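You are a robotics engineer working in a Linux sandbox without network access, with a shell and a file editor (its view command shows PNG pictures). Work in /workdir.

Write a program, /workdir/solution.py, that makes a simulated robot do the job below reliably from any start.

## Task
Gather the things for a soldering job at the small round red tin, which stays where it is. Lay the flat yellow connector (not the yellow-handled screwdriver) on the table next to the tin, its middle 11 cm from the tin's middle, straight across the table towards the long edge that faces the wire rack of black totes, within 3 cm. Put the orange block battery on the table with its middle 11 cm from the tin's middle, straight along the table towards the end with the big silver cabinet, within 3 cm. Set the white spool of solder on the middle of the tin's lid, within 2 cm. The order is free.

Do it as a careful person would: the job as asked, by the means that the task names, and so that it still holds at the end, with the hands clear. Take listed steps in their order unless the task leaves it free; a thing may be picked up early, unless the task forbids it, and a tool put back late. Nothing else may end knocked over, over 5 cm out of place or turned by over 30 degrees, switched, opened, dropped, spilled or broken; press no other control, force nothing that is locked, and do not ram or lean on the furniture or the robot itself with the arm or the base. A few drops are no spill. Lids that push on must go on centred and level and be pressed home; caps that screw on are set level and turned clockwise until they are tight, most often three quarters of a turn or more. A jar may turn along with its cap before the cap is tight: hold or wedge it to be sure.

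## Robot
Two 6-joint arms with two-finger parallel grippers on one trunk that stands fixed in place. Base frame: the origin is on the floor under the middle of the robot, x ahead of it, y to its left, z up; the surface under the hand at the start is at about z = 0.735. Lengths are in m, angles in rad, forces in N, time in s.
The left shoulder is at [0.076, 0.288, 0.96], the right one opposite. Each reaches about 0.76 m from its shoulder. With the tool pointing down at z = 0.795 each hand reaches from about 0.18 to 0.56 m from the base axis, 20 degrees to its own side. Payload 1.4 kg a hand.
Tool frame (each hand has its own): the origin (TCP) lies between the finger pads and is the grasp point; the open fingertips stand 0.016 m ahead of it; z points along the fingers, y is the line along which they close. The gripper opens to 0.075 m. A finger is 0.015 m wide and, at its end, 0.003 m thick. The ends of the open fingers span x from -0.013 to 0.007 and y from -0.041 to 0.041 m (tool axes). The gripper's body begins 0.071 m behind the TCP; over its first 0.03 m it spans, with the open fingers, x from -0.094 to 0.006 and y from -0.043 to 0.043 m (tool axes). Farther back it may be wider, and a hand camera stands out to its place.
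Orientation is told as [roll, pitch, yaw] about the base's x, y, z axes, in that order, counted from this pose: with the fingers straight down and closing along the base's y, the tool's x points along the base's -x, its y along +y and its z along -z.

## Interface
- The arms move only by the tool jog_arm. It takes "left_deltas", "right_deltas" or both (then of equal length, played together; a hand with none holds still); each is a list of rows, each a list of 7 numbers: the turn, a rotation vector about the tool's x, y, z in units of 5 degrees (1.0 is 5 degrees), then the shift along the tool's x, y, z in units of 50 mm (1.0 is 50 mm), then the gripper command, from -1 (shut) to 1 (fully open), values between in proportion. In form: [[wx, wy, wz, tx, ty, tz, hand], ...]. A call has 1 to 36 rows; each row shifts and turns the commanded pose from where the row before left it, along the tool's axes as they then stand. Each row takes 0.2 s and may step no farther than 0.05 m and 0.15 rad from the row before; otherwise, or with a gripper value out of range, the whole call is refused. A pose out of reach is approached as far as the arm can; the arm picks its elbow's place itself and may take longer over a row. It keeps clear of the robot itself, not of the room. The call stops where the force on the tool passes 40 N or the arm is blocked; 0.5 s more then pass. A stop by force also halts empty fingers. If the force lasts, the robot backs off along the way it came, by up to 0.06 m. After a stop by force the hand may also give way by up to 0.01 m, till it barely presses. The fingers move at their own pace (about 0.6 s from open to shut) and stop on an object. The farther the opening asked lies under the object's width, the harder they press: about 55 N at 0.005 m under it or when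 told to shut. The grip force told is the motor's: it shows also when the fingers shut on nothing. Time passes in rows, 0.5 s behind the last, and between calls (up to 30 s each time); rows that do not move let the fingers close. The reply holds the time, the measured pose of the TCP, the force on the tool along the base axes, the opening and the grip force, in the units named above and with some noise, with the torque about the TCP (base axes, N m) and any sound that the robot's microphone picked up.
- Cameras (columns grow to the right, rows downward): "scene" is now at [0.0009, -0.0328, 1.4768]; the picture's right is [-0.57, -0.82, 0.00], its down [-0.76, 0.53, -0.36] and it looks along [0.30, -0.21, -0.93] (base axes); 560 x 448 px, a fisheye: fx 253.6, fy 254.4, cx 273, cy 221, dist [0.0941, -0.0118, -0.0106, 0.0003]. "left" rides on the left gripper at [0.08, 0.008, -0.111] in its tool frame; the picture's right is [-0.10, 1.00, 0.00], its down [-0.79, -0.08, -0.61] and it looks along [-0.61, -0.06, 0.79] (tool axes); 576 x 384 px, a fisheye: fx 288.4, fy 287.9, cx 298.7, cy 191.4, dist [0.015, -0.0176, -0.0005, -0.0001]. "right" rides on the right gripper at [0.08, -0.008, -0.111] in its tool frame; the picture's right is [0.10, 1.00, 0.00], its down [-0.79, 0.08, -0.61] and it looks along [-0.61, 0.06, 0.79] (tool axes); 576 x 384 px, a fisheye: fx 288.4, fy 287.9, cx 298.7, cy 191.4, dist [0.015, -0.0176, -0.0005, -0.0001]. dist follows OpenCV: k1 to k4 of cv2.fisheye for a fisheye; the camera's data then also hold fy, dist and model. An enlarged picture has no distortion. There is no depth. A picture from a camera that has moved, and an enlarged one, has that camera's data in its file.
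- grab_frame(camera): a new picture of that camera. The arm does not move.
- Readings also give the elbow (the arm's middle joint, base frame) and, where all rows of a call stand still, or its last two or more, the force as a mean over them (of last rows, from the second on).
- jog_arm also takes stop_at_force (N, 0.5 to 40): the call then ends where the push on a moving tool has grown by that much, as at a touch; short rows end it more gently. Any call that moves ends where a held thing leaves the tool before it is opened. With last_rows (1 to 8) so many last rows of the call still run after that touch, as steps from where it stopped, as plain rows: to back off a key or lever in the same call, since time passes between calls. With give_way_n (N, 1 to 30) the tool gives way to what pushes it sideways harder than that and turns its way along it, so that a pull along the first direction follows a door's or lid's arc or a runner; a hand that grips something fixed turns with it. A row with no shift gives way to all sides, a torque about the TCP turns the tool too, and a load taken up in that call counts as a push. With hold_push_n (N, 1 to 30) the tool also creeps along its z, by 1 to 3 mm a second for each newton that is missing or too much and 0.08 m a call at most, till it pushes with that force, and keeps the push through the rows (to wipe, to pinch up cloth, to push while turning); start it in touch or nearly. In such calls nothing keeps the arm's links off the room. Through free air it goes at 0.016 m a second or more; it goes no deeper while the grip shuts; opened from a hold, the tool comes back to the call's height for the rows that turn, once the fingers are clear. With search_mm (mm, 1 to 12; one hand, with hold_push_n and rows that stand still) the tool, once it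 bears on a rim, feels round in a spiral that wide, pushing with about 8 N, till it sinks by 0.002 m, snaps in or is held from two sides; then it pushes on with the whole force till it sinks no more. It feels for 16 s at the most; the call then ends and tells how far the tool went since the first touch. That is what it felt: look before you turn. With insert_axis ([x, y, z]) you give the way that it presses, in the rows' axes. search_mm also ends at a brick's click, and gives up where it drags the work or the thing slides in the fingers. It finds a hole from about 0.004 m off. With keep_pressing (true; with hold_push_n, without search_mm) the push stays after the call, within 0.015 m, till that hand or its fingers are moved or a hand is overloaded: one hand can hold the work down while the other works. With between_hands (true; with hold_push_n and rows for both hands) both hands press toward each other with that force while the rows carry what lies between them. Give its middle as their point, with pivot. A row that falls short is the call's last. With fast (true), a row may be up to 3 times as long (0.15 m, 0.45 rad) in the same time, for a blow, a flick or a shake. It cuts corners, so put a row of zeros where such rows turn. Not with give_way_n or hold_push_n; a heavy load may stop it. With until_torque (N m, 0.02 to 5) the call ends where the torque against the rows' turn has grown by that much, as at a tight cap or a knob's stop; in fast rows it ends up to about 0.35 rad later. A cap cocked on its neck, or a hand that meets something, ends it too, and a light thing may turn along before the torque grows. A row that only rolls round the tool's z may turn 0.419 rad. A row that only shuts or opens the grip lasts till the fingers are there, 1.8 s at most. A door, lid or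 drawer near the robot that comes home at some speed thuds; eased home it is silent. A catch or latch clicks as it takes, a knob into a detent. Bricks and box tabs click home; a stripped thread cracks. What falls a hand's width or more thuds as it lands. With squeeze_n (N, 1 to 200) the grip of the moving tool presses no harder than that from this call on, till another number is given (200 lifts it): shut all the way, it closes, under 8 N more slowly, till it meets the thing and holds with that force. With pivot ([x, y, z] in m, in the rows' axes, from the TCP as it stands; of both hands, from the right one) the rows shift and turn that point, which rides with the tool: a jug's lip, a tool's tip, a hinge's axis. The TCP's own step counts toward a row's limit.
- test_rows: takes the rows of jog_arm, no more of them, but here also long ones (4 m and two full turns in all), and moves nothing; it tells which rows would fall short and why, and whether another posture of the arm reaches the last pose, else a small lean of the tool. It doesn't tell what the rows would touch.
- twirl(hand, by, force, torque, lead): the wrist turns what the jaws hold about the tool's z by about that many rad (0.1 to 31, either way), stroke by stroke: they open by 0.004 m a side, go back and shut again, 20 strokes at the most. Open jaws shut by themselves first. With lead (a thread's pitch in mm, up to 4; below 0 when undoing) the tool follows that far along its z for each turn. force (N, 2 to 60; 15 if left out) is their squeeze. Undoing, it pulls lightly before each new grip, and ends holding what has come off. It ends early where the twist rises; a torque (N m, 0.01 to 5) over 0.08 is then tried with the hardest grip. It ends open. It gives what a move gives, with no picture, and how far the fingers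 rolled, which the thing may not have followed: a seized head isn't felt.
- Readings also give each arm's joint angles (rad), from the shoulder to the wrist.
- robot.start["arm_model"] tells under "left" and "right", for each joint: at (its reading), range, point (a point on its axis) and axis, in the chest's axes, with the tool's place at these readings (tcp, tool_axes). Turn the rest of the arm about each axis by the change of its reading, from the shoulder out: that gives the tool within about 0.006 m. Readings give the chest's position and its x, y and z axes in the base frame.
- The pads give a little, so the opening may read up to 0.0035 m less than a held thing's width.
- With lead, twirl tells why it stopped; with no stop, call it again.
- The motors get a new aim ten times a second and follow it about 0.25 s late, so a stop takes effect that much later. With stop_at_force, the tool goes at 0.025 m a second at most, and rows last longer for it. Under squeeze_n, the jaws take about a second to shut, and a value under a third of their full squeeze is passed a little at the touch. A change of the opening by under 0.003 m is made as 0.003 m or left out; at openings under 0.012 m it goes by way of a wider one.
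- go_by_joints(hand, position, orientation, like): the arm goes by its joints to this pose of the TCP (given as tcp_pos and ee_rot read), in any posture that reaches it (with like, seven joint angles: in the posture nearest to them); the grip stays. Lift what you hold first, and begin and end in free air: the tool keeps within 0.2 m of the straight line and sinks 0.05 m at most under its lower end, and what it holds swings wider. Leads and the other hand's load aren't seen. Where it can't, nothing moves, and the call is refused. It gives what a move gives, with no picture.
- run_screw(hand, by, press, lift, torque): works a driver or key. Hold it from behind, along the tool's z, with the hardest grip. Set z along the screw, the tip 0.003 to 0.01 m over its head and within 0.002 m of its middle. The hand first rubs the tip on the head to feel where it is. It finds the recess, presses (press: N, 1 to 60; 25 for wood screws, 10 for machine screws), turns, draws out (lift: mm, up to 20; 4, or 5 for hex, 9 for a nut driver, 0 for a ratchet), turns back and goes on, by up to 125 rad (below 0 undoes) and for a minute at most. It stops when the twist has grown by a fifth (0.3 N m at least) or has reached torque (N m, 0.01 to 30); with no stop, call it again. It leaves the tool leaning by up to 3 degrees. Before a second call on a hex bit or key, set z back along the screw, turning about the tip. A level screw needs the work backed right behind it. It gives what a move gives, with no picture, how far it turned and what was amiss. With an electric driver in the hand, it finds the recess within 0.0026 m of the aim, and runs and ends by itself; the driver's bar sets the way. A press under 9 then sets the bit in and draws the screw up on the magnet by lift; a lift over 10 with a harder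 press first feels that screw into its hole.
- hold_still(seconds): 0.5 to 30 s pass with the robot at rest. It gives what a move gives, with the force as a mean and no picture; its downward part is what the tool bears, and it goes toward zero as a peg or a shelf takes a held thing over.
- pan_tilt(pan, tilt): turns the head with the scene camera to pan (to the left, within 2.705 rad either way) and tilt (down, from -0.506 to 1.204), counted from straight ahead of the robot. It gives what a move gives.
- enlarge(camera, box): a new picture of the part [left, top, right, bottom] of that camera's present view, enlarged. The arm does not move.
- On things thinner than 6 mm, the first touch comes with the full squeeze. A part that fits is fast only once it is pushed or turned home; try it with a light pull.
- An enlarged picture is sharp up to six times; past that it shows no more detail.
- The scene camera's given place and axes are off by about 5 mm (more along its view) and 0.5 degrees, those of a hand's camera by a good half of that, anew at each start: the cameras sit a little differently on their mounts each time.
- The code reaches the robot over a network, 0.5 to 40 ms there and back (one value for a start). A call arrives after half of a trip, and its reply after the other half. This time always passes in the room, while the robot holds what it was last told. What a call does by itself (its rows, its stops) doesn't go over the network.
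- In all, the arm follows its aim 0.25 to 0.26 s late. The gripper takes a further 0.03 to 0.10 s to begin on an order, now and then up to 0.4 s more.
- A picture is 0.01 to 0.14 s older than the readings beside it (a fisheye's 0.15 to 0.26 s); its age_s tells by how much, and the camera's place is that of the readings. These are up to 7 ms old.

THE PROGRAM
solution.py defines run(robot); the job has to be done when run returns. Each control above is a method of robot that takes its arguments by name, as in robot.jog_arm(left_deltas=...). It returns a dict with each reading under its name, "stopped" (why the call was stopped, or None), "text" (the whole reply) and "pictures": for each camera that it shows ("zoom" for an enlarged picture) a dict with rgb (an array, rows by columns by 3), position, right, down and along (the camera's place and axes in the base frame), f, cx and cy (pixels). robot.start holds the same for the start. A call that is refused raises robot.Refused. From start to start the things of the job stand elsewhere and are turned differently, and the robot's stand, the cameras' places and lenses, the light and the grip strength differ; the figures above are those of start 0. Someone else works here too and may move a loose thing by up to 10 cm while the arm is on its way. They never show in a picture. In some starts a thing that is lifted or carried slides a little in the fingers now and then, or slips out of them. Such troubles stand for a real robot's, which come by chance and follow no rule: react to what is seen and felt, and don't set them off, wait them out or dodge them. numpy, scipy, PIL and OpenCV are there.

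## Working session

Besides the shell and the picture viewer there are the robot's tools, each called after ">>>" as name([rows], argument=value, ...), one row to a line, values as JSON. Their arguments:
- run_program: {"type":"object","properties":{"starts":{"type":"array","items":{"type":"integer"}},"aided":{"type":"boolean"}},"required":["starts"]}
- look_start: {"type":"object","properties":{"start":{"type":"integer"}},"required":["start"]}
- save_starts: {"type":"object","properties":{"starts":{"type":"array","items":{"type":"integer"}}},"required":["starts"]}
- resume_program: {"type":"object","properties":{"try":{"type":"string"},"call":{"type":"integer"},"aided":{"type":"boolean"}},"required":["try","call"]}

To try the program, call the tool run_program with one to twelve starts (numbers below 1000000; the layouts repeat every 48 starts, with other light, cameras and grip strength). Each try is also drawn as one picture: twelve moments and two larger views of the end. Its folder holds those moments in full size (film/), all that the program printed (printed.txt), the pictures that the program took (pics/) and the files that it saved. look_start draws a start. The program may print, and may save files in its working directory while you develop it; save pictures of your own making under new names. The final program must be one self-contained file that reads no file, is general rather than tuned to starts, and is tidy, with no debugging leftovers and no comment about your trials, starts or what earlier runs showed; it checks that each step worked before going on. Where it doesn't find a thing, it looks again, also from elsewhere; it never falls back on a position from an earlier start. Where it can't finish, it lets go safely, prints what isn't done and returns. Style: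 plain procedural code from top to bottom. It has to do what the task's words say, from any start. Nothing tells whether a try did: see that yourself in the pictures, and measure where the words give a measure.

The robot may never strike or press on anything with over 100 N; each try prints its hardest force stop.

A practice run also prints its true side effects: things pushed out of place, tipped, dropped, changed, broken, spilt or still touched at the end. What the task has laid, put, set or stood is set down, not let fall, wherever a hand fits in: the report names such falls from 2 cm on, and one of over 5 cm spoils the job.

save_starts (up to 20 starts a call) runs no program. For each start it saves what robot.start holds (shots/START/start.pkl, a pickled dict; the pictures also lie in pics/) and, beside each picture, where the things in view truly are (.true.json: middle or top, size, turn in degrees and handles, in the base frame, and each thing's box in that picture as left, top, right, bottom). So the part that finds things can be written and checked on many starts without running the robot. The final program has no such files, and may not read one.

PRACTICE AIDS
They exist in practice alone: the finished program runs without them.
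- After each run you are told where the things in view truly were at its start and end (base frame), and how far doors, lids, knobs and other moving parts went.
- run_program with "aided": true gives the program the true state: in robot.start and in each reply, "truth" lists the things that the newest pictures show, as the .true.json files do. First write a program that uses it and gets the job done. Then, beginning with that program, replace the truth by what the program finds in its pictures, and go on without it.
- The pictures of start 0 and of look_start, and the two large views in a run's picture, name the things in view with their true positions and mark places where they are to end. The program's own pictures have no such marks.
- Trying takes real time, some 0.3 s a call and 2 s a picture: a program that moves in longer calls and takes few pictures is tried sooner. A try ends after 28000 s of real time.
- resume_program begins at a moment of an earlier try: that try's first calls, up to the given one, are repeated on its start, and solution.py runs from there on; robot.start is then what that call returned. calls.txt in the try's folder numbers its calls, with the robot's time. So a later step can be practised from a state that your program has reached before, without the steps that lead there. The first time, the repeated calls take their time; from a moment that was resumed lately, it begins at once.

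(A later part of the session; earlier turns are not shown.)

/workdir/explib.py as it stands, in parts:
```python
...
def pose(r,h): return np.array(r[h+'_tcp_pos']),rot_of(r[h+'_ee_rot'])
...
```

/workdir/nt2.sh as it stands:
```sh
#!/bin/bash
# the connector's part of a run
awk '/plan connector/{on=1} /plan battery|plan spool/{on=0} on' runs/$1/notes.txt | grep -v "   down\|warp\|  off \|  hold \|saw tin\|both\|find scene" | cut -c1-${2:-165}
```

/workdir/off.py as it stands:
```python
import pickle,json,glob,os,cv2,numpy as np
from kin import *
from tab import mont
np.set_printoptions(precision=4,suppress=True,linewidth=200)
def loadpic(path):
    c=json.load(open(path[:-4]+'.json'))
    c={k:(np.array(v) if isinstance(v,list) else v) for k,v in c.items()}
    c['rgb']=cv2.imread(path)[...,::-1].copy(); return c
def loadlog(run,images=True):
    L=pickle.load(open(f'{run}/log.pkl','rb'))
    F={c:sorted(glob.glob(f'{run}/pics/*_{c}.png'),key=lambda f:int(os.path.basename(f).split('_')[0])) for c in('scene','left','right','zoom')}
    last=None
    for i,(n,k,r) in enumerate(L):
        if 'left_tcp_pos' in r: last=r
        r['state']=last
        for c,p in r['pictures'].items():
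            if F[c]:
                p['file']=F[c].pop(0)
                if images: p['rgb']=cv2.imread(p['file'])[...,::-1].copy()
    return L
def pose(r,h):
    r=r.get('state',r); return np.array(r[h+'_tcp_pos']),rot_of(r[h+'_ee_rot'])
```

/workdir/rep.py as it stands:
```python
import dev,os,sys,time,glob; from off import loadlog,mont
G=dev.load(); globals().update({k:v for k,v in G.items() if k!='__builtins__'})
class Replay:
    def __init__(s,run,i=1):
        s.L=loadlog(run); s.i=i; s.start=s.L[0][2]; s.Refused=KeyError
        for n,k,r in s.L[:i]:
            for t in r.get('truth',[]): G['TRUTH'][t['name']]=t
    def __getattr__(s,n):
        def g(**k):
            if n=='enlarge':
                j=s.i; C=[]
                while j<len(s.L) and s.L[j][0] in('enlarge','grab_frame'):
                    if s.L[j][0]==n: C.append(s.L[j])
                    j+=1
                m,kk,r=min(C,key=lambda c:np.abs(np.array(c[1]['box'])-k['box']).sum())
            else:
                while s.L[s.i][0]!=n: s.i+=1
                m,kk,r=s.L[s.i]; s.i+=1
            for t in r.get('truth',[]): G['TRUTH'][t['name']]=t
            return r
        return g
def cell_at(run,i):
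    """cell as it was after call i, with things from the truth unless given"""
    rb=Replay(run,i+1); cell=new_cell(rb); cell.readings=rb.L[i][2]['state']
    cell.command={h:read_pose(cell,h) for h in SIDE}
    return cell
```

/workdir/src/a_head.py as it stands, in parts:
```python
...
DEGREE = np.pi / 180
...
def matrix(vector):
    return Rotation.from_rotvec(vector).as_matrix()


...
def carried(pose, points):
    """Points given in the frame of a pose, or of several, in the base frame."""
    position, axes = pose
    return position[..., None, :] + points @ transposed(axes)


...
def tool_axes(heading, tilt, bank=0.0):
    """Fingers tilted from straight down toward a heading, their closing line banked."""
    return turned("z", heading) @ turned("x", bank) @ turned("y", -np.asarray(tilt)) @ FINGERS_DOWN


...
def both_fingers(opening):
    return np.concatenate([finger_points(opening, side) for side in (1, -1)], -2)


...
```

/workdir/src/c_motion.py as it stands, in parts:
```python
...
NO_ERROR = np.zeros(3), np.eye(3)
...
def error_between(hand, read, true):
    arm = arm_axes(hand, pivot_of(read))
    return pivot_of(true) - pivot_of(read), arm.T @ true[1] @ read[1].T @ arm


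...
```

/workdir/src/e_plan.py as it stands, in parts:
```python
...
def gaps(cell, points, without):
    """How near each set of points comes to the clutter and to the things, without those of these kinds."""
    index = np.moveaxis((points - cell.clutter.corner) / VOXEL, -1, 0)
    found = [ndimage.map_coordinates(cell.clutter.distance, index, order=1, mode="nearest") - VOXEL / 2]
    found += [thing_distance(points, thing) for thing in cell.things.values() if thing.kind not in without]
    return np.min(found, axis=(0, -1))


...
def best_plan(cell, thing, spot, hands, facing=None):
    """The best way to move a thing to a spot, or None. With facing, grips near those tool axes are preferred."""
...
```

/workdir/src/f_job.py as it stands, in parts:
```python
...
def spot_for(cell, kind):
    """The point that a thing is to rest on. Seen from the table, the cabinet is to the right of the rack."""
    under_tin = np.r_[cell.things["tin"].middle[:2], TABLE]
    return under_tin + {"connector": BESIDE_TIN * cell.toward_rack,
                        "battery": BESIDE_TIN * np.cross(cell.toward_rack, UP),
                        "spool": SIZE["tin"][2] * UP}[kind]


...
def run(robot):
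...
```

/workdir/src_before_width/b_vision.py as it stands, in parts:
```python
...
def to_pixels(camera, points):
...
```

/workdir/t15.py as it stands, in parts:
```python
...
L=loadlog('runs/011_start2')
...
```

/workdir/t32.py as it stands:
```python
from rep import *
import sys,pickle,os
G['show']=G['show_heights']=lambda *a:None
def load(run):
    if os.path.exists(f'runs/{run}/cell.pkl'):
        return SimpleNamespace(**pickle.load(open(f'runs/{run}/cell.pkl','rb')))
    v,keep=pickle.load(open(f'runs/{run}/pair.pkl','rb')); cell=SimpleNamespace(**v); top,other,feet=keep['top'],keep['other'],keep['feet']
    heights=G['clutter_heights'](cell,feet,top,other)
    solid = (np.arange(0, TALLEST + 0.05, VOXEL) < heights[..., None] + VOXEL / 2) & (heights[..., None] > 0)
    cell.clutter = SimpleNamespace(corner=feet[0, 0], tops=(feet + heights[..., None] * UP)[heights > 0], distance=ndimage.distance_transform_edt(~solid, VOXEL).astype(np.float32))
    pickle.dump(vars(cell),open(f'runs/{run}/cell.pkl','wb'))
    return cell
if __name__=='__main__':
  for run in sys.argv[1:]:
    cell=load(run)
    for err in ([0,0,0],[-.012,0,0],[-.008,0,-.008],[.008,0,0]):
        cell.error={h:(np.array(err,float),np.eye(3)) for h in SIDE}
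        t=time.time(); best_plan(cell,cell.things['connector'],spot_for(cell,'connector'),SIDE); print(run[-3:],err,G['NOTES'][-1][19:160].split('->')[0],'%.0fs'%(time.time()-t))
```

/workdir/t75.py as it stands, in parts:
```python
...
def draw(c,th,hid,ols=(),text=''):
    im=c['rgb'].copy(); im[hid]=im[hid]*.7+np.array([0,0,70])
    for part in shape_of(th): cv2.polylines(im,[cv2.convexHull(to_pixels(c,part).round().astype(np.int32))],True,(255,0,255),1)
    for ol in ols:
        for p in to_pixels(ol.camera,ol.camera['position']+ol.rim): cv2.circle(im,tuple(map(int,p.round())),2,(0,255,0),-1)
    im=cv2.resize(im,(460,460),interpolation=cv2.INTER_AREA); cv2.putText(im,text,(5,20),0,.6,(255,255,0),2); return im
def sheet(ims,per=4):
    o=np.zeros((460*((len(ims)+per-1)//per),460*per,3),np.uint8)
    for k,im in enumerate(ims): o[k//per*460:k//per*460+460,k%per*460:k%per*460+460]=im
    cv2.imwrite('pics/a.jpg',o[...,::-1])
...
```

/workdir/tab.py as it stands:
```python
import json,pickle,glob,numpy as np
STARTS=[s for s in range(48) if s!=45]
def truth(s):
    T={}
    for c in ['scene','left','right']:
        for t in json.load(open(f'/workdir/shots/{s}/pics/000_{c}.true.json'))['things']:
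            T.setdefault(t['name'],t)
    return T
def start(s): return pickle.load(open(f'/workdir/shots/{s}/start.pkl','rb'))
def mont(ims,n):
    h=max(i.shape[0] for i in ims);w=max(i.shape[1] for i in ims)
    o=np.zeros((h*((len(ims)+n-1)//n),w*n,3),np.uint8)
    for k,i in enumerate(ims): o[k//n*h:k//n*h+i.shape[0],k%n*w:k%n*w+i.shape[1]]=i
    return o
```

>>> run_program(starts=[342,438,486,534])

```text
start 342: the program ran to its end; ended at 561 s after 349 calls; force stops 0; side effects: thermocouple connector was let fall 3 cm into its place; picture: runs/067_start342/film.png
truly, at the start (base frame, m): thermocouple connector middle [0.713, -0.055, 0.746], turned -104.0 degrees; work table top [0.59, -0.2, 0.735], turned -90.0 degrees; block battery middle [0.372, 0.074, 0.759], turned 117.0 degrees; solder spool middle [0.214, -0.178, 0.75], turned 102.0 degrees; flux tin lid middle [0.41, -0.1, 0.788], turned -90.0 degrees; flux tin middle [0.41, -0.1, 0.763], turned -90.0 degrees; rubber grommet middle [0.379, 0.275, 0.738], turned -90.0 degrees; motor connector middle [0.525, -0.314, 0.745], turned -90.0 degrees; splice connector middle [0.325, 0.32, 0.74], turned -70.0 degrees; data plug middle [0.526, 0.235, 0.739], turned -90.0 degrees; power adapter middle [0.606, 0.052, 0.749], turned 60.0 degrees; usb cable middle [0.461, 0.325, 0.737]; stepper motor middle [0.63, -0.055, 0.764], turned -80.0 degrees; usb plug middle [0.658, 0.11, 0.738], turned -80.0 degrees
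truly, at the end (base frame, m): thermocouple connector middle [0.599, -0.052, 0.746], turned -122.0 degrees; work table top [0.59, -0.2, 0.735], turned -90.0 degrees; block battery middle [0.412, -0.211, 0.759], turned 120.0 degrees; solder spool middle [0.411, -0.1, 0.81], turned 51.0 degrees; flux tin lid middle [0.41, -0.1, 0.788], turned -90.0 degrees; blower rotor middle [0.225, 0.442, 1.144], turned to 0.0 degrees (shut 0.0, open 360.0)
truly, parts that move: blower rotor turns from 0 (shut) to 360 (open) degrees: 0 at the start, 0 to 0 on the way, 0 at the end; laptop lid turns from 0 (shut) to 135 (open) degrees: 107 at the start, 107 to 107 on the way, 107 at the end; carton lid turns from 0 (shut) to 150 (open) degrees: -0 at the start, -0 to -0 on the way, -0 at the end
Setback: the connector is not in the fingers.
Setback: stopped in row 5 (left hand): the held thing left the tool; the commanded pose is now the measured one.
Setback: stopped in row 11 (left hand): the held thing left the tool; the commanded pose is now the measured one.
Setback: stopped in row 5 (left hand): the held thing left the tool; the commanded pose is now the measured one.
Stopped: there is no safe way to move the connector.
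Not done: connector.

start 438: the program ran to its end; ended at 478 s after 300 calls; force stops 0; side effects: none; picture: runs/067_start438/film.png
truly, at the start (base frame, m): thermocouple connector middle [0.713, -0.055, 0.746], turned -104.0 degrees; work table top [0.59, -0.2, 0.735], turned -90.0 degrees; block battery middle [0.372, 0.074, 0.759], turned 117.0 degrees; solder spool middle [0.214, -0.178, 0.75], turned 102.0 degrees; flux tin lid middle [0.41, -0.1, 0.788], turned -90.0 degrees; flux tin middle [0.41, -0.1, 0.763], turned -90.0 degrees; motor connector middle [0.525, -0.314, 0.745], turned -90.0 degrees; rubber grommet middle [0.379, 0.275, 0.738], turned -90.0 degrees; splice connector middle [0.325, 0.32, 0.74], turned -70.0 degrees; data plug middle [0.526, 0.235, 0.739], turned -90.0 degrees; power adapter middle [0.606, 0.052, 0.749], turned 60.0 degrees; stepper motor middle [0.63, -0.055, 0.764], turned -80.0 degrees; usb cable middle [0.461, 0.325, 0.737]; usb plug middle [0.658, 0.11, 0.738], turned -80.0 degrees; laptop lid middle [0.408, 0.467, 0.871], turned to 107.0 degrees (shut 0.0, open 135.0)
truly, at the end (base frame, m): thermocouple connector middle [0.528, -0.095, 0.746], turned -32.0 degrees; work table top [0.59, -0.2, 0.735], turned -90.0 degrees; block battery middle [0.414, -0.21, 0.759], turned 121.0 degrees; solder spool middle [0.405, -0.096, 0.81], turned 43.0 degrees; flux tin lid middle [0.41, -0.1, 0.788], turned -90.0 degrees; blower rotor middle [0.225, 0.442, 1.144], turned to 0.0 degrees (shut 0.0, open 360.0)
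truly, parts that move: laptop lid turns from 0 (shut) to 135 (open) degrees: 107 at the start, 107 to 107 on the way, 107 at the end; blower rotor turns from 0 (shut) to 360 (open) degrees: 0 at the start, 0 to 0 on the way, 0 at the end; carton lid turns from 0 (shut) to 150 (open) degrees: -0 at the start, -0 to -0 on the way, -0 at the end
The connector, the battery and the spool are in place.

start 486: the program ran to its end; ended at 433 s after 272 calls; force stops 0; side effects: none; picture: runs/067_start486/film.png
truly, at the start (base frame, m): thermocouple connector middle [0.713, -0.055, 0.746], turned -104.0 degrees; work table top [0.59, -0.2, 0.735], turned -90.0 degrees; block battery middle [0.372, 0.074, 0.759], turned 117.0 degrees; solder spool middle [0.214, -0.178, 0.75], turned 102.0 degrees; flux tin lid middle [0.41, -0.1, 0.788], turned -90.0 degrees; flux tin middle [0.41, -0.1, 0.763], turned -90.0 degrees; motor connector middle [0.525, -0.314, 0.745], turned -90.0 degrees; rubber grommet middle [0.379, 0.275, 0.738], turned -90.0 degrees; splice connector middle [0.325, 0.32, 0.74], turned -70.0 degrees; data plug middle [0.526, 0.235, 0.739], turned -90.0 degrees; usb cable middle [0.461, 0.325, 0.737]; power adapter middle [0.606, 0.052, 0.749], turned 60.0 degrees; blower rotor middle [0.225, 0.442, 1.144], turned to 0.0 degrees (shut 0.0, open 360.0); stepper motor middle [0.63, -0.055, 0.764], turned -80.0 degrees; laptop lid middle [0.408, 0.467, 0.871], turned to 107.0 degrees (shut 0.0, open 135.0)
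truly, at the end (base frame, m): thermocouple connector middle [0.54, -0.088, 0.746], turned -28.0 degrees; work table top [0.59, -0.2, 0.735], turned -90.0 degrees; block battery middle [0.412, -0.209, 0.759], turned 121.0 degrees; solder spool middle [0.405, -0.1, 0.81], turned 40.0 degrees; flux tin lid middle [0.41, -0.1, 0.788], turned -90.0 degrees; blower rotor middle [0.225, 0.442, 1.144], turned to 0.0 degrees (shut 0.0, open 360.0)
truly, parts that move: blower rotor turns from 0 (shut) to 360 (open) degrees: 0 at the start, 0 to 0 on the way, 0 at the end; laptop lid turns from 0 (shut) to 135 (open) degrees: 107 at the start, 107 to 107 on the way, 107 at the end; carton lid turns from 0 (shut) to 150 (open) degrees: -0 at the start, -0 to -0 on the way, -0 at the end
Setback: the spool is not where it was.
The connector, the battery and the spool are in place.

start 534: the program ran to its end; ended at 365 s after 236 calls; force stops 0; side effects: none; picture: runs/067_start534/film.png
truly, at the start (base frame, m): thermocouple connector middle [0.713, -0.055, 0.746], turned -104.0 degrees; work table top [0.59, -0.2, 0.735], turned -90.0 degrees; block battery middle [0.372, 0.074, 0.759], turned 117.0 degrees; solder spool middle [0.214, -0.178, 0.75], turned 102.0 degrees; flux tin lid middle [0.41, -0.1, 0.788], turned -90.0 degrees; flux tin middle [0.41, -0.1, 0.763], turned -90.0 degrees; rubber grommet middle [0.379, 0.275, 0.738], turned -90.0 degrees; motor connector middle [0.525, -0.314, 0.745], turned -90.0 degrees; splice connector middle [0.325, 0.32, 0.74], turned -70.0 degrees; data plug middle [0.526, 0.235, 0.739], turned -90.0 degrees; usb cable middle [0.461, 0.325, 0.737]; power adapter middle [0.606, 0.052, 0.749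], turned 60.0 degrees; stepper motor middle [0.63, -0.055, 0.764], turned -80.0 degrees; usb plug middle [0.658, 0.11, 0.738], turned -80.0 degrees; laptop lid middle [0.408, 0.467, 0.871], turned to 107.0 degrees (shut 0.0, open 135.0); blower rotor middle [0.225, 0.442, 1.144], turned to 0.0 degrees (shut 0.0, open 360.0)
truly, at the end (base frame, m): thermocouple connector middle [0.535, -0.098, 0.746], turned -29.0 degrees; work table top [0.59, -0.2, 0.735], turned -90.0 degrees; block battery middle [0.414, -0.21, 0.759], turned 121.0 degrees; solder spool middle [0.407, -0.096, 0.81], turned 84.0 degrees; flux tin lid middle [0.41, -0.1, 0.788], turned -90.0 degrees; blower rotor middle [0.225, 0.442, 1.144], turned to 0.0 degrees (shut 0.0, open 360.0)
truly, parts that move: laptop lid turns from 0 (shut) to 135 (open) degrees: 107 at the start, 107 to 107 on the way, 107 at the end; blower rotor turns from 0 (shut) to 360 (open) degrees: 0 at the start, 0 to 0 on the way, 0 at the end; carton lid turns from 0 (shut) to 150 (open) degrees: -0 at the start, -0 to -0 on the way, -0 at the end
The connector, the battery and the spool are in place.
```

```bash
cd /workdir && for r in 067_start342; do echo == $r; ./nt2.sh $r 175 | cut -c1-175 | awk '/SETBACK/{n++} n<1 || !/   ease/'; done; for r in 067_start438 067_start486 067_start534; do echo == $r; ./nt2.sh $r 150 | grep -v "   ease" | awk '/touch/{print; exit} 1'; done
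```

```text
== 067_start342
[42] plan connector right cost 5.8 (place 0.7) [692.9 -50.1 756.5] head -2 tilt 48 bank 14 pad [5.  1.1 8.9] open 56 gaps [13.3 24.4 19.4] spare 12 -> [511.5 -98.  759.3] head
[114] plan connector right cost 5.8 (place 0.9) [682.9 -49.9 756.9] head -2 tilt 45 bank 14 pad [-5.  -1.1  8.9] open 56 gaps [13.5 18.  26.9] spare 12 -> [ 501.6 -100.1  760.
[117]   saw connector (0.57, 'colour', array([-3.3,  2.1,  2.1, -0.8,  0.8,  0.6,  1.1,  0.3, -1.1]))
[117]   saw connector (0.72, 'colour', array([-3.3,  2.1,  2.2, -0.8,  0.8,  0.6,  1.1,  0.3, -1.1]))
[117]   error [-21.7  15.3  10.1] [ 3.4 -5.7 -1.1]
[117] plan connector right cost 19.3 (place 1.2) [674.3 -51.2 760.2] head 3 tilt 52 bank 21 pad [-13.9  -4.5  13.2] open 63 gaps [ 5.8 16.2 10.2] spare 6 -> [ 493.1 -104.4  76
[120]   saw connector (0.69, 'colour', array([-1.6, -0.2,  0.2, -0.2,  0.2,  0. ,  0.3,  0. , -0. ]))
[120]   saw connector (0.75, 'colour', array([-1.7,  0.1, -0. , -0.4,  0.1,  0.1,  0.4, -0. ,  0.1]))
[120]   error [-23.9  13.8  12.9] [ 2.8 -5.7 -1. ]
[120]    ease [-87.3 -27.3  48.4] [-7.2 19.2 -0.3] lead [ 1.6 -0.9 -6.8] [-1.7  0.4  1.5] 
[121]    ease [1.1 0.  4. ] [ 0.3 -0.4  0.2] lead [-0.7 -1.8 -8.9] [1.4 0.2 2.1] 
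[123]   saw connector (0.57, 'colour', array([-7.2, -0.2,  3.9,  0.3,  0.5,  0.1,  1.5,  0. , -0.2]))
[123]   saw connector (0.59, 'colour', array([-7. , -0.3,  3.9,  0.4,  0.6,  0.1,  1.4,  0.1, -0.2]))
[123]   error [-35.5   9.8  23.1] [ 3.1 -5.1 -1. ]
[123] plan connector right cost 23.4 (place 1.0) [670.1 -48.4 760.1] head -3 tilt 53 bank 21 pad [-20.2  -4.3  13.1] open 63 gaps [ 3.9 13.1 10.1] spare 4 -> [ 501.4 -121.7  7
[124]    ease [-5.8 -4.7 41.6] [0.6 0.2 6.4] lead [-0.4 -1.6 -7.5] [-0.6 -0.1  1.6] 
[125]    ease [ 0.1 -3.3 -2.3] [-0.   0.1  0.2] lead [-1.   1.3 -2.6] [-3.  -1.3  0.7] 
[127]   saw connector
[127]   unseen connector hidden
[127]    ease [-0.6 -3.5 15.7] [-0.   0.1  0.2] lead [-1.   1.3 -2.6] [-2.7 -1.9  0.4] 
[128]    ease [-0.9 -1.   0.7] [-0.2  0.7  0.1] lead [-0.1  2.3 -3.5] [ 4.7  0.7 -0.3] 
[129]   lowered [ 3.1  1.  -3.2] height 3.469446951953614e-15 spare 3.653294573895405 [ 4.2  1.4 -0.1]
[130]   grip 0.0 44.5
[130] SETBACK the connector is not in the fingers
[152] plan connector left cost 7.2 (place 1.0) [668.7 -37.1 755.6] head -17 tilt 53 bank -14 pad [-22.2  -0.    8.5] open 54 gaps [26.3 24.8  7.8] spare 9 -> [495.  -73.8 760.
[156]   saw connector (0.99, 'colour', array([-6.8,  4.3, -6.3,  3.5,  1.5,  0.2,  1.2, -1. ,  0.4]))
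[156]   error [-6.8  4.3 -6.3] [3.5 1.5 0.2]
[156] plan connector left cost 7.8 (place 1.0) [669.9 -38.3 755.8] head -16 tilt 51 bank -14 pad [-22.2   0.    8.5] open 54 gaps [26.2 27.2 11.6] spare 7 -> [495.1 -73.8 760.
[159]   saw connector (1.0, 'colour', array([-2.4,  2.1, -1.9, -0.1, -1.3,  0.2,  0.5, -0.4, -0.8]))
[159]   error [ -7.9   3.6 -11.2] [3.4 0.3 0.5]
[159] plan connector left cost 8.7 (place 1.0) [670.5 -38.4 755.3] head -17 tilt 54 bank -14 pad [-22.2   0.    8.5] open 54 gaps [24.1 24.9  3.3] spare 8 -> [494.9 -73.8 759.
[164]   saw connector (0.99, 'colour', array([-0.7,  0.7,  0.2, -0.1, -0.5,  0. ,  0.1, -0.2, -0.1]))
[164]   error [ -8.5   3.7 -11.3] [ 3.3 -0.2  0.5]
[166]   lowered [ 0.7 -0.6  1.2] height -5.204170427930421e-15 spare 5.476214520297895 [-8.2  4.1  3.1]
[167]   grip 0.0254 55.5
[170]   held at [691.6 -47.2 752.1] yaw -18   0.73
[170]   placing 1.98 [496.3 -74.2 763.2] head -50 tilt 52 bank -5
[171] STOP left stopped in row 5 (left hand): the held thing left the tool; the commanded pose is now the measured one [ 1.1 -0.6  0.5] [-164.3  -41.4   42.8]
[172] SETBACK stopped in row 5 (left hand): the held thing left the tool; the commanded pose is now the measured one
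[194] plan connector left cost 7.6 (place 1.1) [660.3 -35.9 753.3] head -25 tilt 51 bank 0 pad [-22.2  -0.    6. ] open 43 gaps [23.  16.5 14.1] spare 7 -> [498.5 -71.2 757.9]
[198]   saw connector (0.99, 'colour', array([-6.3,  4.9, -9.1,  3.1,  0.5, -0.2,  1.3, -1. ,  0.2]))
[198]   error [-6.3  4.9 -9.1] [ 3.1  0.5 -0.2]
[198] plan connector left cost 7.7 (place 1.1) [661.5 -37.  753.1] head -25 tilt 52 bank 0 pad [-22.2   0.    6. ] open 43 gaps [21.9 15.3 10.1] spare 10 -> [498.5 -71.2 757.7
[201]   saw connector (1.0, 'colour', array([ 0.3,  0.8,  2.2,  0.7,  0.8,  0.2, -0.1, -0.2, -0.8]))
[201]   error [-5.6  2.7 -9. ] [3.8 1.4 0. ]
[206]   saw connector (0.98, 'colour', array([ 1.4, -0.2,  1.2,  0.1,  0.7,  0.1, -0.3,  0. , -0.2]))
[206]   error [-4.2  2.2 -8.2] [3.9 2.  0. ]
[208]   lowered [-1.3  0.7  1. ] height 4.380967076300424 spare 16.606222840264195 [-7.9  3.9  1.4]
[209]   grip 0.025 56.2
[212]   held at [686.8 -49.5 764.9] yaw -26   0.9
[212]   placing 0.93 [497.3 -68.3 758.5] head -60 tilt 49 bank 0
[213] STOP left stopped in row 11 (left hand): the held thing left the tool; the commanded pose is now the measured one [-2.2  1.  -0.3] [-99.5 -13.7  12.3]
[214] SETBACK stopped in row 11 (left hand): the held thing left the tool; the commanded pose is now the measured one
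[236] plan connector left cost 13.1 (place 0.8) [586.1 -21.3 755.3] head -43 tilt 36 bank -7 pad [-21.4   2.3   6. ] open 48 gaps [22.7  2.  49.6] spare 17 -> [494.3 -76.1 759
[239]   saw connector (0.99, 'colour', array([-4.4,  3.5, -4.3,  3.7,  1.4, -0.1,  1.4,  0. ,  1. ]))
[240]   error [-2.2  4.5 -7.3] [ 3.7  0.4 -0.9]
[240] plan connector left cost 12.6 (place 0.7) [587.2 -22.5 755.3] head -37 tilt 36 bank -7 pad [-22.2  -0.    6. ] open 43 gaps [21.8  2.3 49.6] spare 26 -> [495.3 -74.3 759
[243]   saw connector (1.0, 'colour', array([ 1.2,  2.6,  0.9,  0.4,  0.2,  0.2, -0.2, -0.5, -0.6]))
[243]   error [-1.3  4.6 -9. ] [ 4.1  0.5 -0.6]
[247]   saw connector (1.0, 'colour', array([ 0.9,  1.1, -0.3,  0.2,  0. ,  0.1, -0.2,  0.3, -0.1]))
[247]   error [-0.4  5.6 -9.5] [ 4.2  0.5 -0.6]
[250]   lowered [-1.9  0.2  2.4] height 1.5366848357705973 spare 27.051929275241914 [-3.4  1.4  1.4]
[251]   grip 0.025 55.4
[254]   held at [602.7 -40.1 761.8] yaw -37   0.74
[254]   placing 0.44 [497.9 -68.3 757.6] head -60 tilt 35 bank -2
[255] STOP left stopped in row 5 (left hand): the held thing left the tool; the commanded pose is now the measured one [ 5.9 -3.4  1.6] [-80.9 -51.2  16.6]
[256] SETBACK stopped in row 5 (left hand): the held thing left the tool; the commanded pose is now the measured one
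[279] plan connector None
[350] plan connector None
[350] plan connector None
[350] plan connector None
[350] plan connector None
[350] STOPPED there is no safe way to move the connector
== 067_start438
[42] plan connector right cost 5.6 (place 0.7) [693.3 -52.8 756.5] head -2 tilt 48 bank 14 pad [5.  1.1 8.9] open 56 gaps [13.9 23.1 19.4] spare 12 ->
[114] plan connector right cost 5.5 (place 0.9) [688.3 -53.1 753.7] head 4 tilt 48 bank 7 pad [0. 0. 6.] open 54 gaps [13.4 19.5 19.2] spare 11 -> [ 5
[117]   saw connector (0.46, 'colour', array([-6.9,  1.7,  1.8, -0.3,  1.1,  0.9,  1.4, -0.3, -1.3]))
[117]   saw connector (0.66, 'colour', array([-5.6,  1.4,  2.8, -0.2,  1.5,  1. ,  1.3, -0.3, -1.5]))
[117]   error [-24.2   5.    9.8] [ 3.4 -4.6 -1.6]
[117] plan connector right cost 19.4 (place 1.1) [674.9 -54.1 760.2] head 3 tilt 52 bank 21 pad [-13.9  -4.5  13.2] open 63 gaps [ 6.6 16.  10.2] spar
[120]   saw connector (0.65, 'colour', array([-0.9,  0.6, -1.1, -0.1, -0.1,  0.1,  0.2, -0.1,  0.1]))
[120]   saw connector (0.68, 'colour', array([-0.9,  0.6, -1.1, -0.1, -0.1,  0.1,  0.2, -0.1,  0.1]))
[120]   error [-25.2   4.1  11.1] [ 3.2 -4.8 -1.4]
[123]   saw connector (0.42, 'colour', array([-6.6,  0.9,  1.8,  0.4,  0.7,  0.1,  1.4,  0.5,  0.1]))
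[123]   saw connector (0.48, 'colour', array([-6.6,  0.9,  1.8,  0.4,  0.7,  0.1,  1.4,  0.5,  0.1]))
[123]   error [-35.3   0.9  18.2] [ 3.5 -4.1 -1.4]
[123] plan connector right cost 22.7 (place 1.3) [676.5 -53.6 759.7] head 3 tilt 55 bank 21 pad [-13.9  -4.5  13.1] open 63 gaps [ 4.5 14.6  1.7] spar
[128]   saw connector
[128]   unseen connector hidden
[130]   lowered [ 0.5 -0.5 -7. ] height 3.122502256758253e-14 spare 5.570331884594881 [ 2.2  0.4 -0.3]
[131]   grip 0.0253 55.6
[134]   held at [693.2 -58.8 765.1] yaw -15   0.4
[134]   placing 2.11 [ 500.9 -117.6  762.4] head 68 tilt 48 bank 21
[137]   unseen tin hidden
[139]   held at [503.5 -85.7 855.1] yaw 70   0.66
[139]   placing 0.62 [ 499.3 -131.1  765.5] head 61 tilt 52 bank 10
[155]   touch [6.1 1.7 5.3]
== 067_start486
[45] plan connector right cost 4.9 (place 0.8) [688.8 -58.4 753.7] head -2 tilt 48 bank 7 pad [5.  1.1 6. ] open 56 gaps [12.3 21.  19.2] spare 9 -> [
[115] plan connector right cost 4.8 (place 1.0) [688.5 -58.7 753.7] head -2 tilt 48 bank 7 pad [5.  1.1 6. ] open 56 gaps [13.6 20.9 19.2] spare 10 ->
[118]   saw connector (0.72, 'colour', array([-1.6,  0.3,  3.2, -0.7,  0.6,  0.5,  0.9,  0. , -1. ]))
[118]   saw connector (0.72, 'colour', array([-1.6,  0.2,  3.2, -0.7,  0.6,  0.5,  0.9, -0. , -1. ]))
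[118]   error [-22.2   3.6   7.2] [ 3.5 -5.6 -1.7]
[118] plan connector right cost 17.3 (place 1.0) [669.6 -60.1 760.4] head 3 tilt 51 bank 21 pad [-13.9  -4.5  13.2] open 63 gaps [ 6.9 18.2 13.9] spar
[121]   saw connector (0.69, 'colour', array([-2. , -0.1,  0.5, -0.2,  0.5,  0.1,  0.4,  0. , -0.1]))
[121]   saw connector (0.77, 'colour', array([-1.8, -0.1,  0.5, -0.2,  0.5,  0.1,  0.4,  0. , -0.1]))
[121]   error [-23.1   1.5  10.4] [ 2.9 -5.3 -1.6]
[124]   saw connector (0.66, 'colour', array([-6.7, -1. ,  4.4,  0.2,  0.7,  0. ,  1.4,  0.3, -0.2]))
[124]   saw connector (0.63, 'colour', array([-6.7, -1.2,  4.5,  0.3,  0.8,  0. ,  1.4,  0.3, -0.2]))
[124]   error [-33.5  -3.4  20.7] [ 3.  -4.6 -1.6]
[124] plan connector right cost 20.6 (place 1.2) [671.3 -59.6 759.9] head 2 tilt 54 bank 21 pad [-13.9  -4.5  13.1] open 63 gaps [ 3.8 17.5  6. ] spar
[128]   saw connector (-2.0, 'colour', array([  0.6,  -7.5, -26.2,  -0.9,  -0.4,  -0.5,  -0.1,   1.4,   1.3]))
[128]   unseen connector hidden
[131]   lowered [ 2.9  0.1 -3.5] height 4.163336342344337e-14 spare 7.331146552028822 [3.3 0.2 1.1]
[132]   grip 0.0253 56.3
[135]   held at [685.4 -64.5 757.9] yaw -15   0.4
[135]   placing 1.37 [ 496.  -121.5  761.7] head 68 tilt 51 bank 21
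[138]   unseen tin hidden
[140]   held at [498.7 -93.7 851.6] yaw 68   0.75
[140]   placing 0.59 [ 495.7 -131.1  769.7] head 62 tilt 52 bank 10
[159]   touch [ 6.   2.5 -1. ]
== 067_start534
[43] plan connector right cost 7.1 (place 0.8) [697.  -47.6 756.4] head 4 tilt 50 bank 14 pad [-4.6 -1.5  8.9] open 57 gaps [10.6 19.  15.8] spare 12 
[115] plan connector right cost 7.5 (place 1.0) [696.7 -46.1 756.3] head -2 tilt 50 bank 14 pad [-5.  -1.1  8.8] open 56 gaps [ 8.3 15.4 15.6] spare 1
[118]   saw connector (0.52, 'colour', array([-2.4,  4. , -1. , -0.5,  0.6,  0.6,  0.5,  0.8, -0.8]))
[118]   saw connector (0.73, 'colour', array([-2.2,  2.8, -0.7, -0.3,  0.8,  0.8,  0.5,  0.4, -0.7]))
[118]   error [-15.7  13.1  14.4] [ 3.6 -5.6 -1.4]
[118] plan connector right cost 24.6 (place 1.1) [681.6 -44.7 759.8] head -3 tilt 54 bank 21 pad [-20.2  -4.3  13. ] open 63 gaps [ 2.7 12.6  5.9] spa
[121]   saw connector (0.74, 'colour', array([-0.3,  0.3, -1. , -0.2, -0.1,  0. ,  0.1, -0.1,  0.2]))
[121]   saw connector (0.76, 'colour', array([-0.2,  1.2, -1.1, -0.3, -0.1, -0.2,  0.1,  0.2,  0. ]))
[121]   error [-16.6  13.6  14.9] [ 3.3 -5.8 -1.5]
[124]   saw connector (0.24, 'colour', array([-0.3,  0.1, -2.1,  0.1,  0.2, -0.3,  0.1,  0.1,  1.4]))
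[124]   saw connector (0.34, 'colour', array([-0.3,  0.1, -2. ,  0.1,  0.2, -0.3,  0.1,  0.1,  1.4]))
[124]   unseen connector hidden
[124] plan connector right cost 24.0 (place 1.1) [681.7 -44.6 759.8] head -3 tilt 54 bank 21 pad [-20.2  -4.3  13. ] open 63 gaps [ 2.7 12.5  5.9] spa
[128]   saw connector
[128]   unseen connector hidden
[130]   lowered [ 2.5  0.9 -1.5] height -6.938893903907228e-15 spare 6.680033041678302 [0.6 0.  1.5]
[131]   grip 0.0251 55.6
[134]   held at [704.1 -51.2 755.5] yaw -14   0.4
[134]   placing 1.2 [ 505.6 -114.4  763.6] head 62 tilt 50 bank 21
[137]   unseen tin hidden
[139]   held at [518.6 -72.  852.4] yaw 62   0.72
[139]   placing 0.59 [ 501.9 -132.8  772.7] head 61 tilt 51 bank 10
[162]   touch [ 6.9  2.  -7.4]
```

```bash
cd /workdir && cat > t83.py <<'E'
from off import *
import cv2,numpy as np,sys
from t75 import sheet,to_pixels
# head-camera close-ups of a place over a run, and hand pictures by number
ims=[]; run=sys.argv[1]; P=np.array(eval(sys.argv[2])); L=loadlog('runs/'+run); last=-99
for i,(n,k,r) in enumerate(L):
    if n=='enlarge' and k['camera']=='scene' and i>last+18:
        p=r['pictures']['zoom']; q=to_pixels(p,P); h,w=p['rgb'].shape[:2]; rad=p['f']*.11/np.linalg.norm(P-p['position'])
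        if rad<q[0]<w-rad and rad<q[1]<h-rad:
            im=cv2.resize(p['rgb'][int(q[1]-rad):int(q[1]+rad),int(q[0]-rad):int(q[0]+rad)],(460,460)); cv2.drawMarker(im,(230,230),(255,0,0)); cv2.putText(im,f'{run[-3:]} {i}',(5,20),0,.6,(255,255,0),2); ims.append(im); last=i
for i in eval(sys.argv[3]) if len(sys.argv)>3 else []:
    im=cv2.resize(L[i][2]['pictures']['zoom']['rgb'],(460,460)); cv2.putText(im,f'{i}',(5,20),0,.6,(255,255,0),2); ims.append(im)
sheet(ims)
E
python t83.py 067_start342 "[.63,-.055,.735]" "[122,126]"
```

```text
(no output)
```

View /workdir/pics/a.jpg

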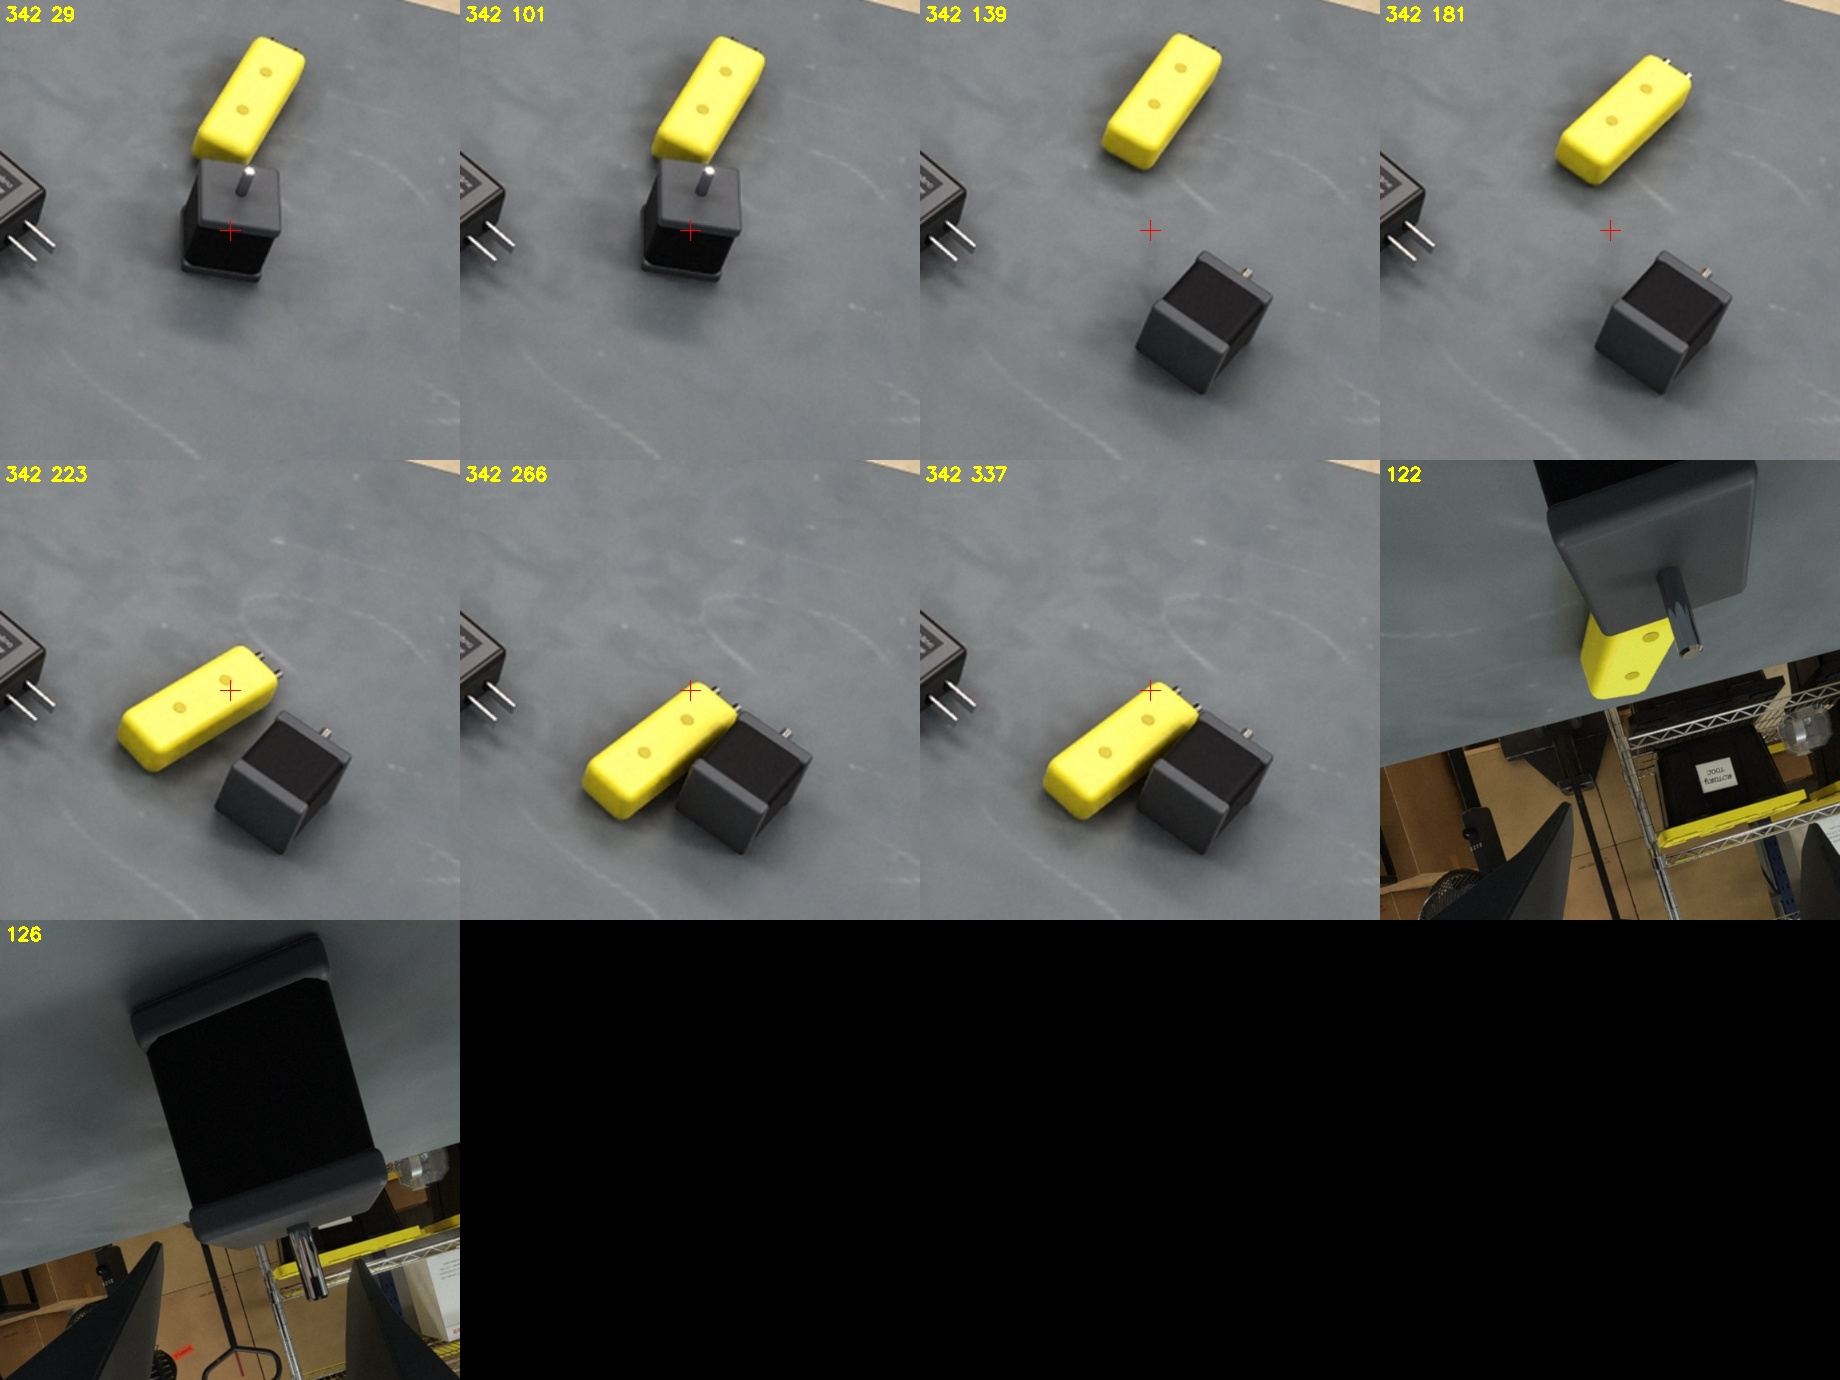

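```bash
cd /workdir && cat > t84.py <<'E'
from t32 import *
def err_at(hand,pose,e):
    e=np.array(e,float); return error_between(hand,pose,(pose[0]+e[:3]/1000,matrix(np.radians(e[3:]))@pose[1]))
for run,er,el in (('065_start342',[-35,10,23,3,-5,-1],[-8,4,-11,3.3,0,.5]),('065_start294',[-17,5,23,3,-5,-1],[8,0,-11,3.3,0,.5])):
    cell=load(run); c=cell.things['connector']; pose=(np.array([.69,-.05,.76]),tool_axes(0.,50*DEGREE))
    for hand,e in (('right',[0]*6),('right',er),('left',[0]*6),('left',el)):
        cell.error={hand:err_at(hand,pose,e),'left' if hand=='right' else 'right':NO_ERROR}
        p=best_plan(cell,c,spot_for(cell,'connector'),[hand])
        if p is None: print(run,hand,e,None); continue
        shut=[gaps(cell,carried((p.grip[0]+[dx,0,0],p.grip[1]),both_fingers(0.026)),['connector'])*1000 for dx in (0,-.01,-.02)]
        print(run[-3:],e,G['NOTES'][-1][19:160].split('->')[0],'shut',np.round(shut,1))
E
python t84.py
```

```text
342 [0, 0, 0, 0, 0, 0] right cost 5.8 (place 0.7) [693.  -50.1 756.5] head -2 tilt 48 bank 14 pad [5.  1.1 8.9] open 56 gaps [13.4 24.3 19.4] spare 12  shut [17.3 11.5  5.9]
342 [-35, 10, 23, 3, -5, -1] right cost 23.3 (place 0.8) [673.2 -51.8 759.9] head 4 tilt 54 bank 21 pad [-13.9  -4.5  13.1] open 63 gaps [ 2.4 11.5  6. ] spare 6  shut [ 3.9 -1.3 -2.5]
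342 [0, 0, 0, 0, 0, 0] left cost 17.0 (place 0.7) [673.1 -41.3 759.2] head -20 tilt 53 bank -21 pad [-16.1   1.7  12.1] open 57 gaps [7.6 7.3 9.2] spare 5  shut [ 5.3  0.3 -2.5]
342 [-8, 4, -11, 3.3, 0, 0.5] left cost 18.3 (place 0.8) [673.1 -41.4 758.9] head -20 tilt 54 bank -21 pad [-16.1   1.7  12.1] open 57 gaps [6.1 6.3 5. ] spare 7  shut [ 4.4 -0.3 -2.5]
294 [0, 0, 0, 0, 0, 0] right cost 7.3 (place 0.9) [705.5 -56.6 755.8] head -2 tilt 51 bank 14 pad [0.  0.  8.5] open 54 gaps [ 9.5 18.  11.6] spare 10  shut [11.2  6.1  2.1]
294 [-17, 5, 23, 3, -5, -1] right cost 20.6 (place 0.8) [690.9 -58.4 759.9] head 4 tilt 54 bank 21 pad [-13.9  -4.5  13.1] open 63 gaps [ 4.2 15.4  6. ] spare 7  shut [ 5.8  0.8 -2.4]
294 [0, 0, 0, 0, 0, 0] left cost 27.5 (place 0.9) [678.9 -51.3 759.3] head -8 tilt 54 bank -21 pad [-26.8  -2.8  12.5] open 60 gaps [4.5 4.3 5.4] spare 4  shut [-0.9 -2.5 -2.5]
294 [8, 0, -11, 3.3, 0, 0.5] left cost 17.2 (place 0.8) [689.6 -50.2 758.3] head -14 tilt 54 bank -21 pad [-16.6   0.   11.5] open 54 gaps [6.4 6.8 4.3] spare 7  shut [ 7.3  1.8 -2.5]
```

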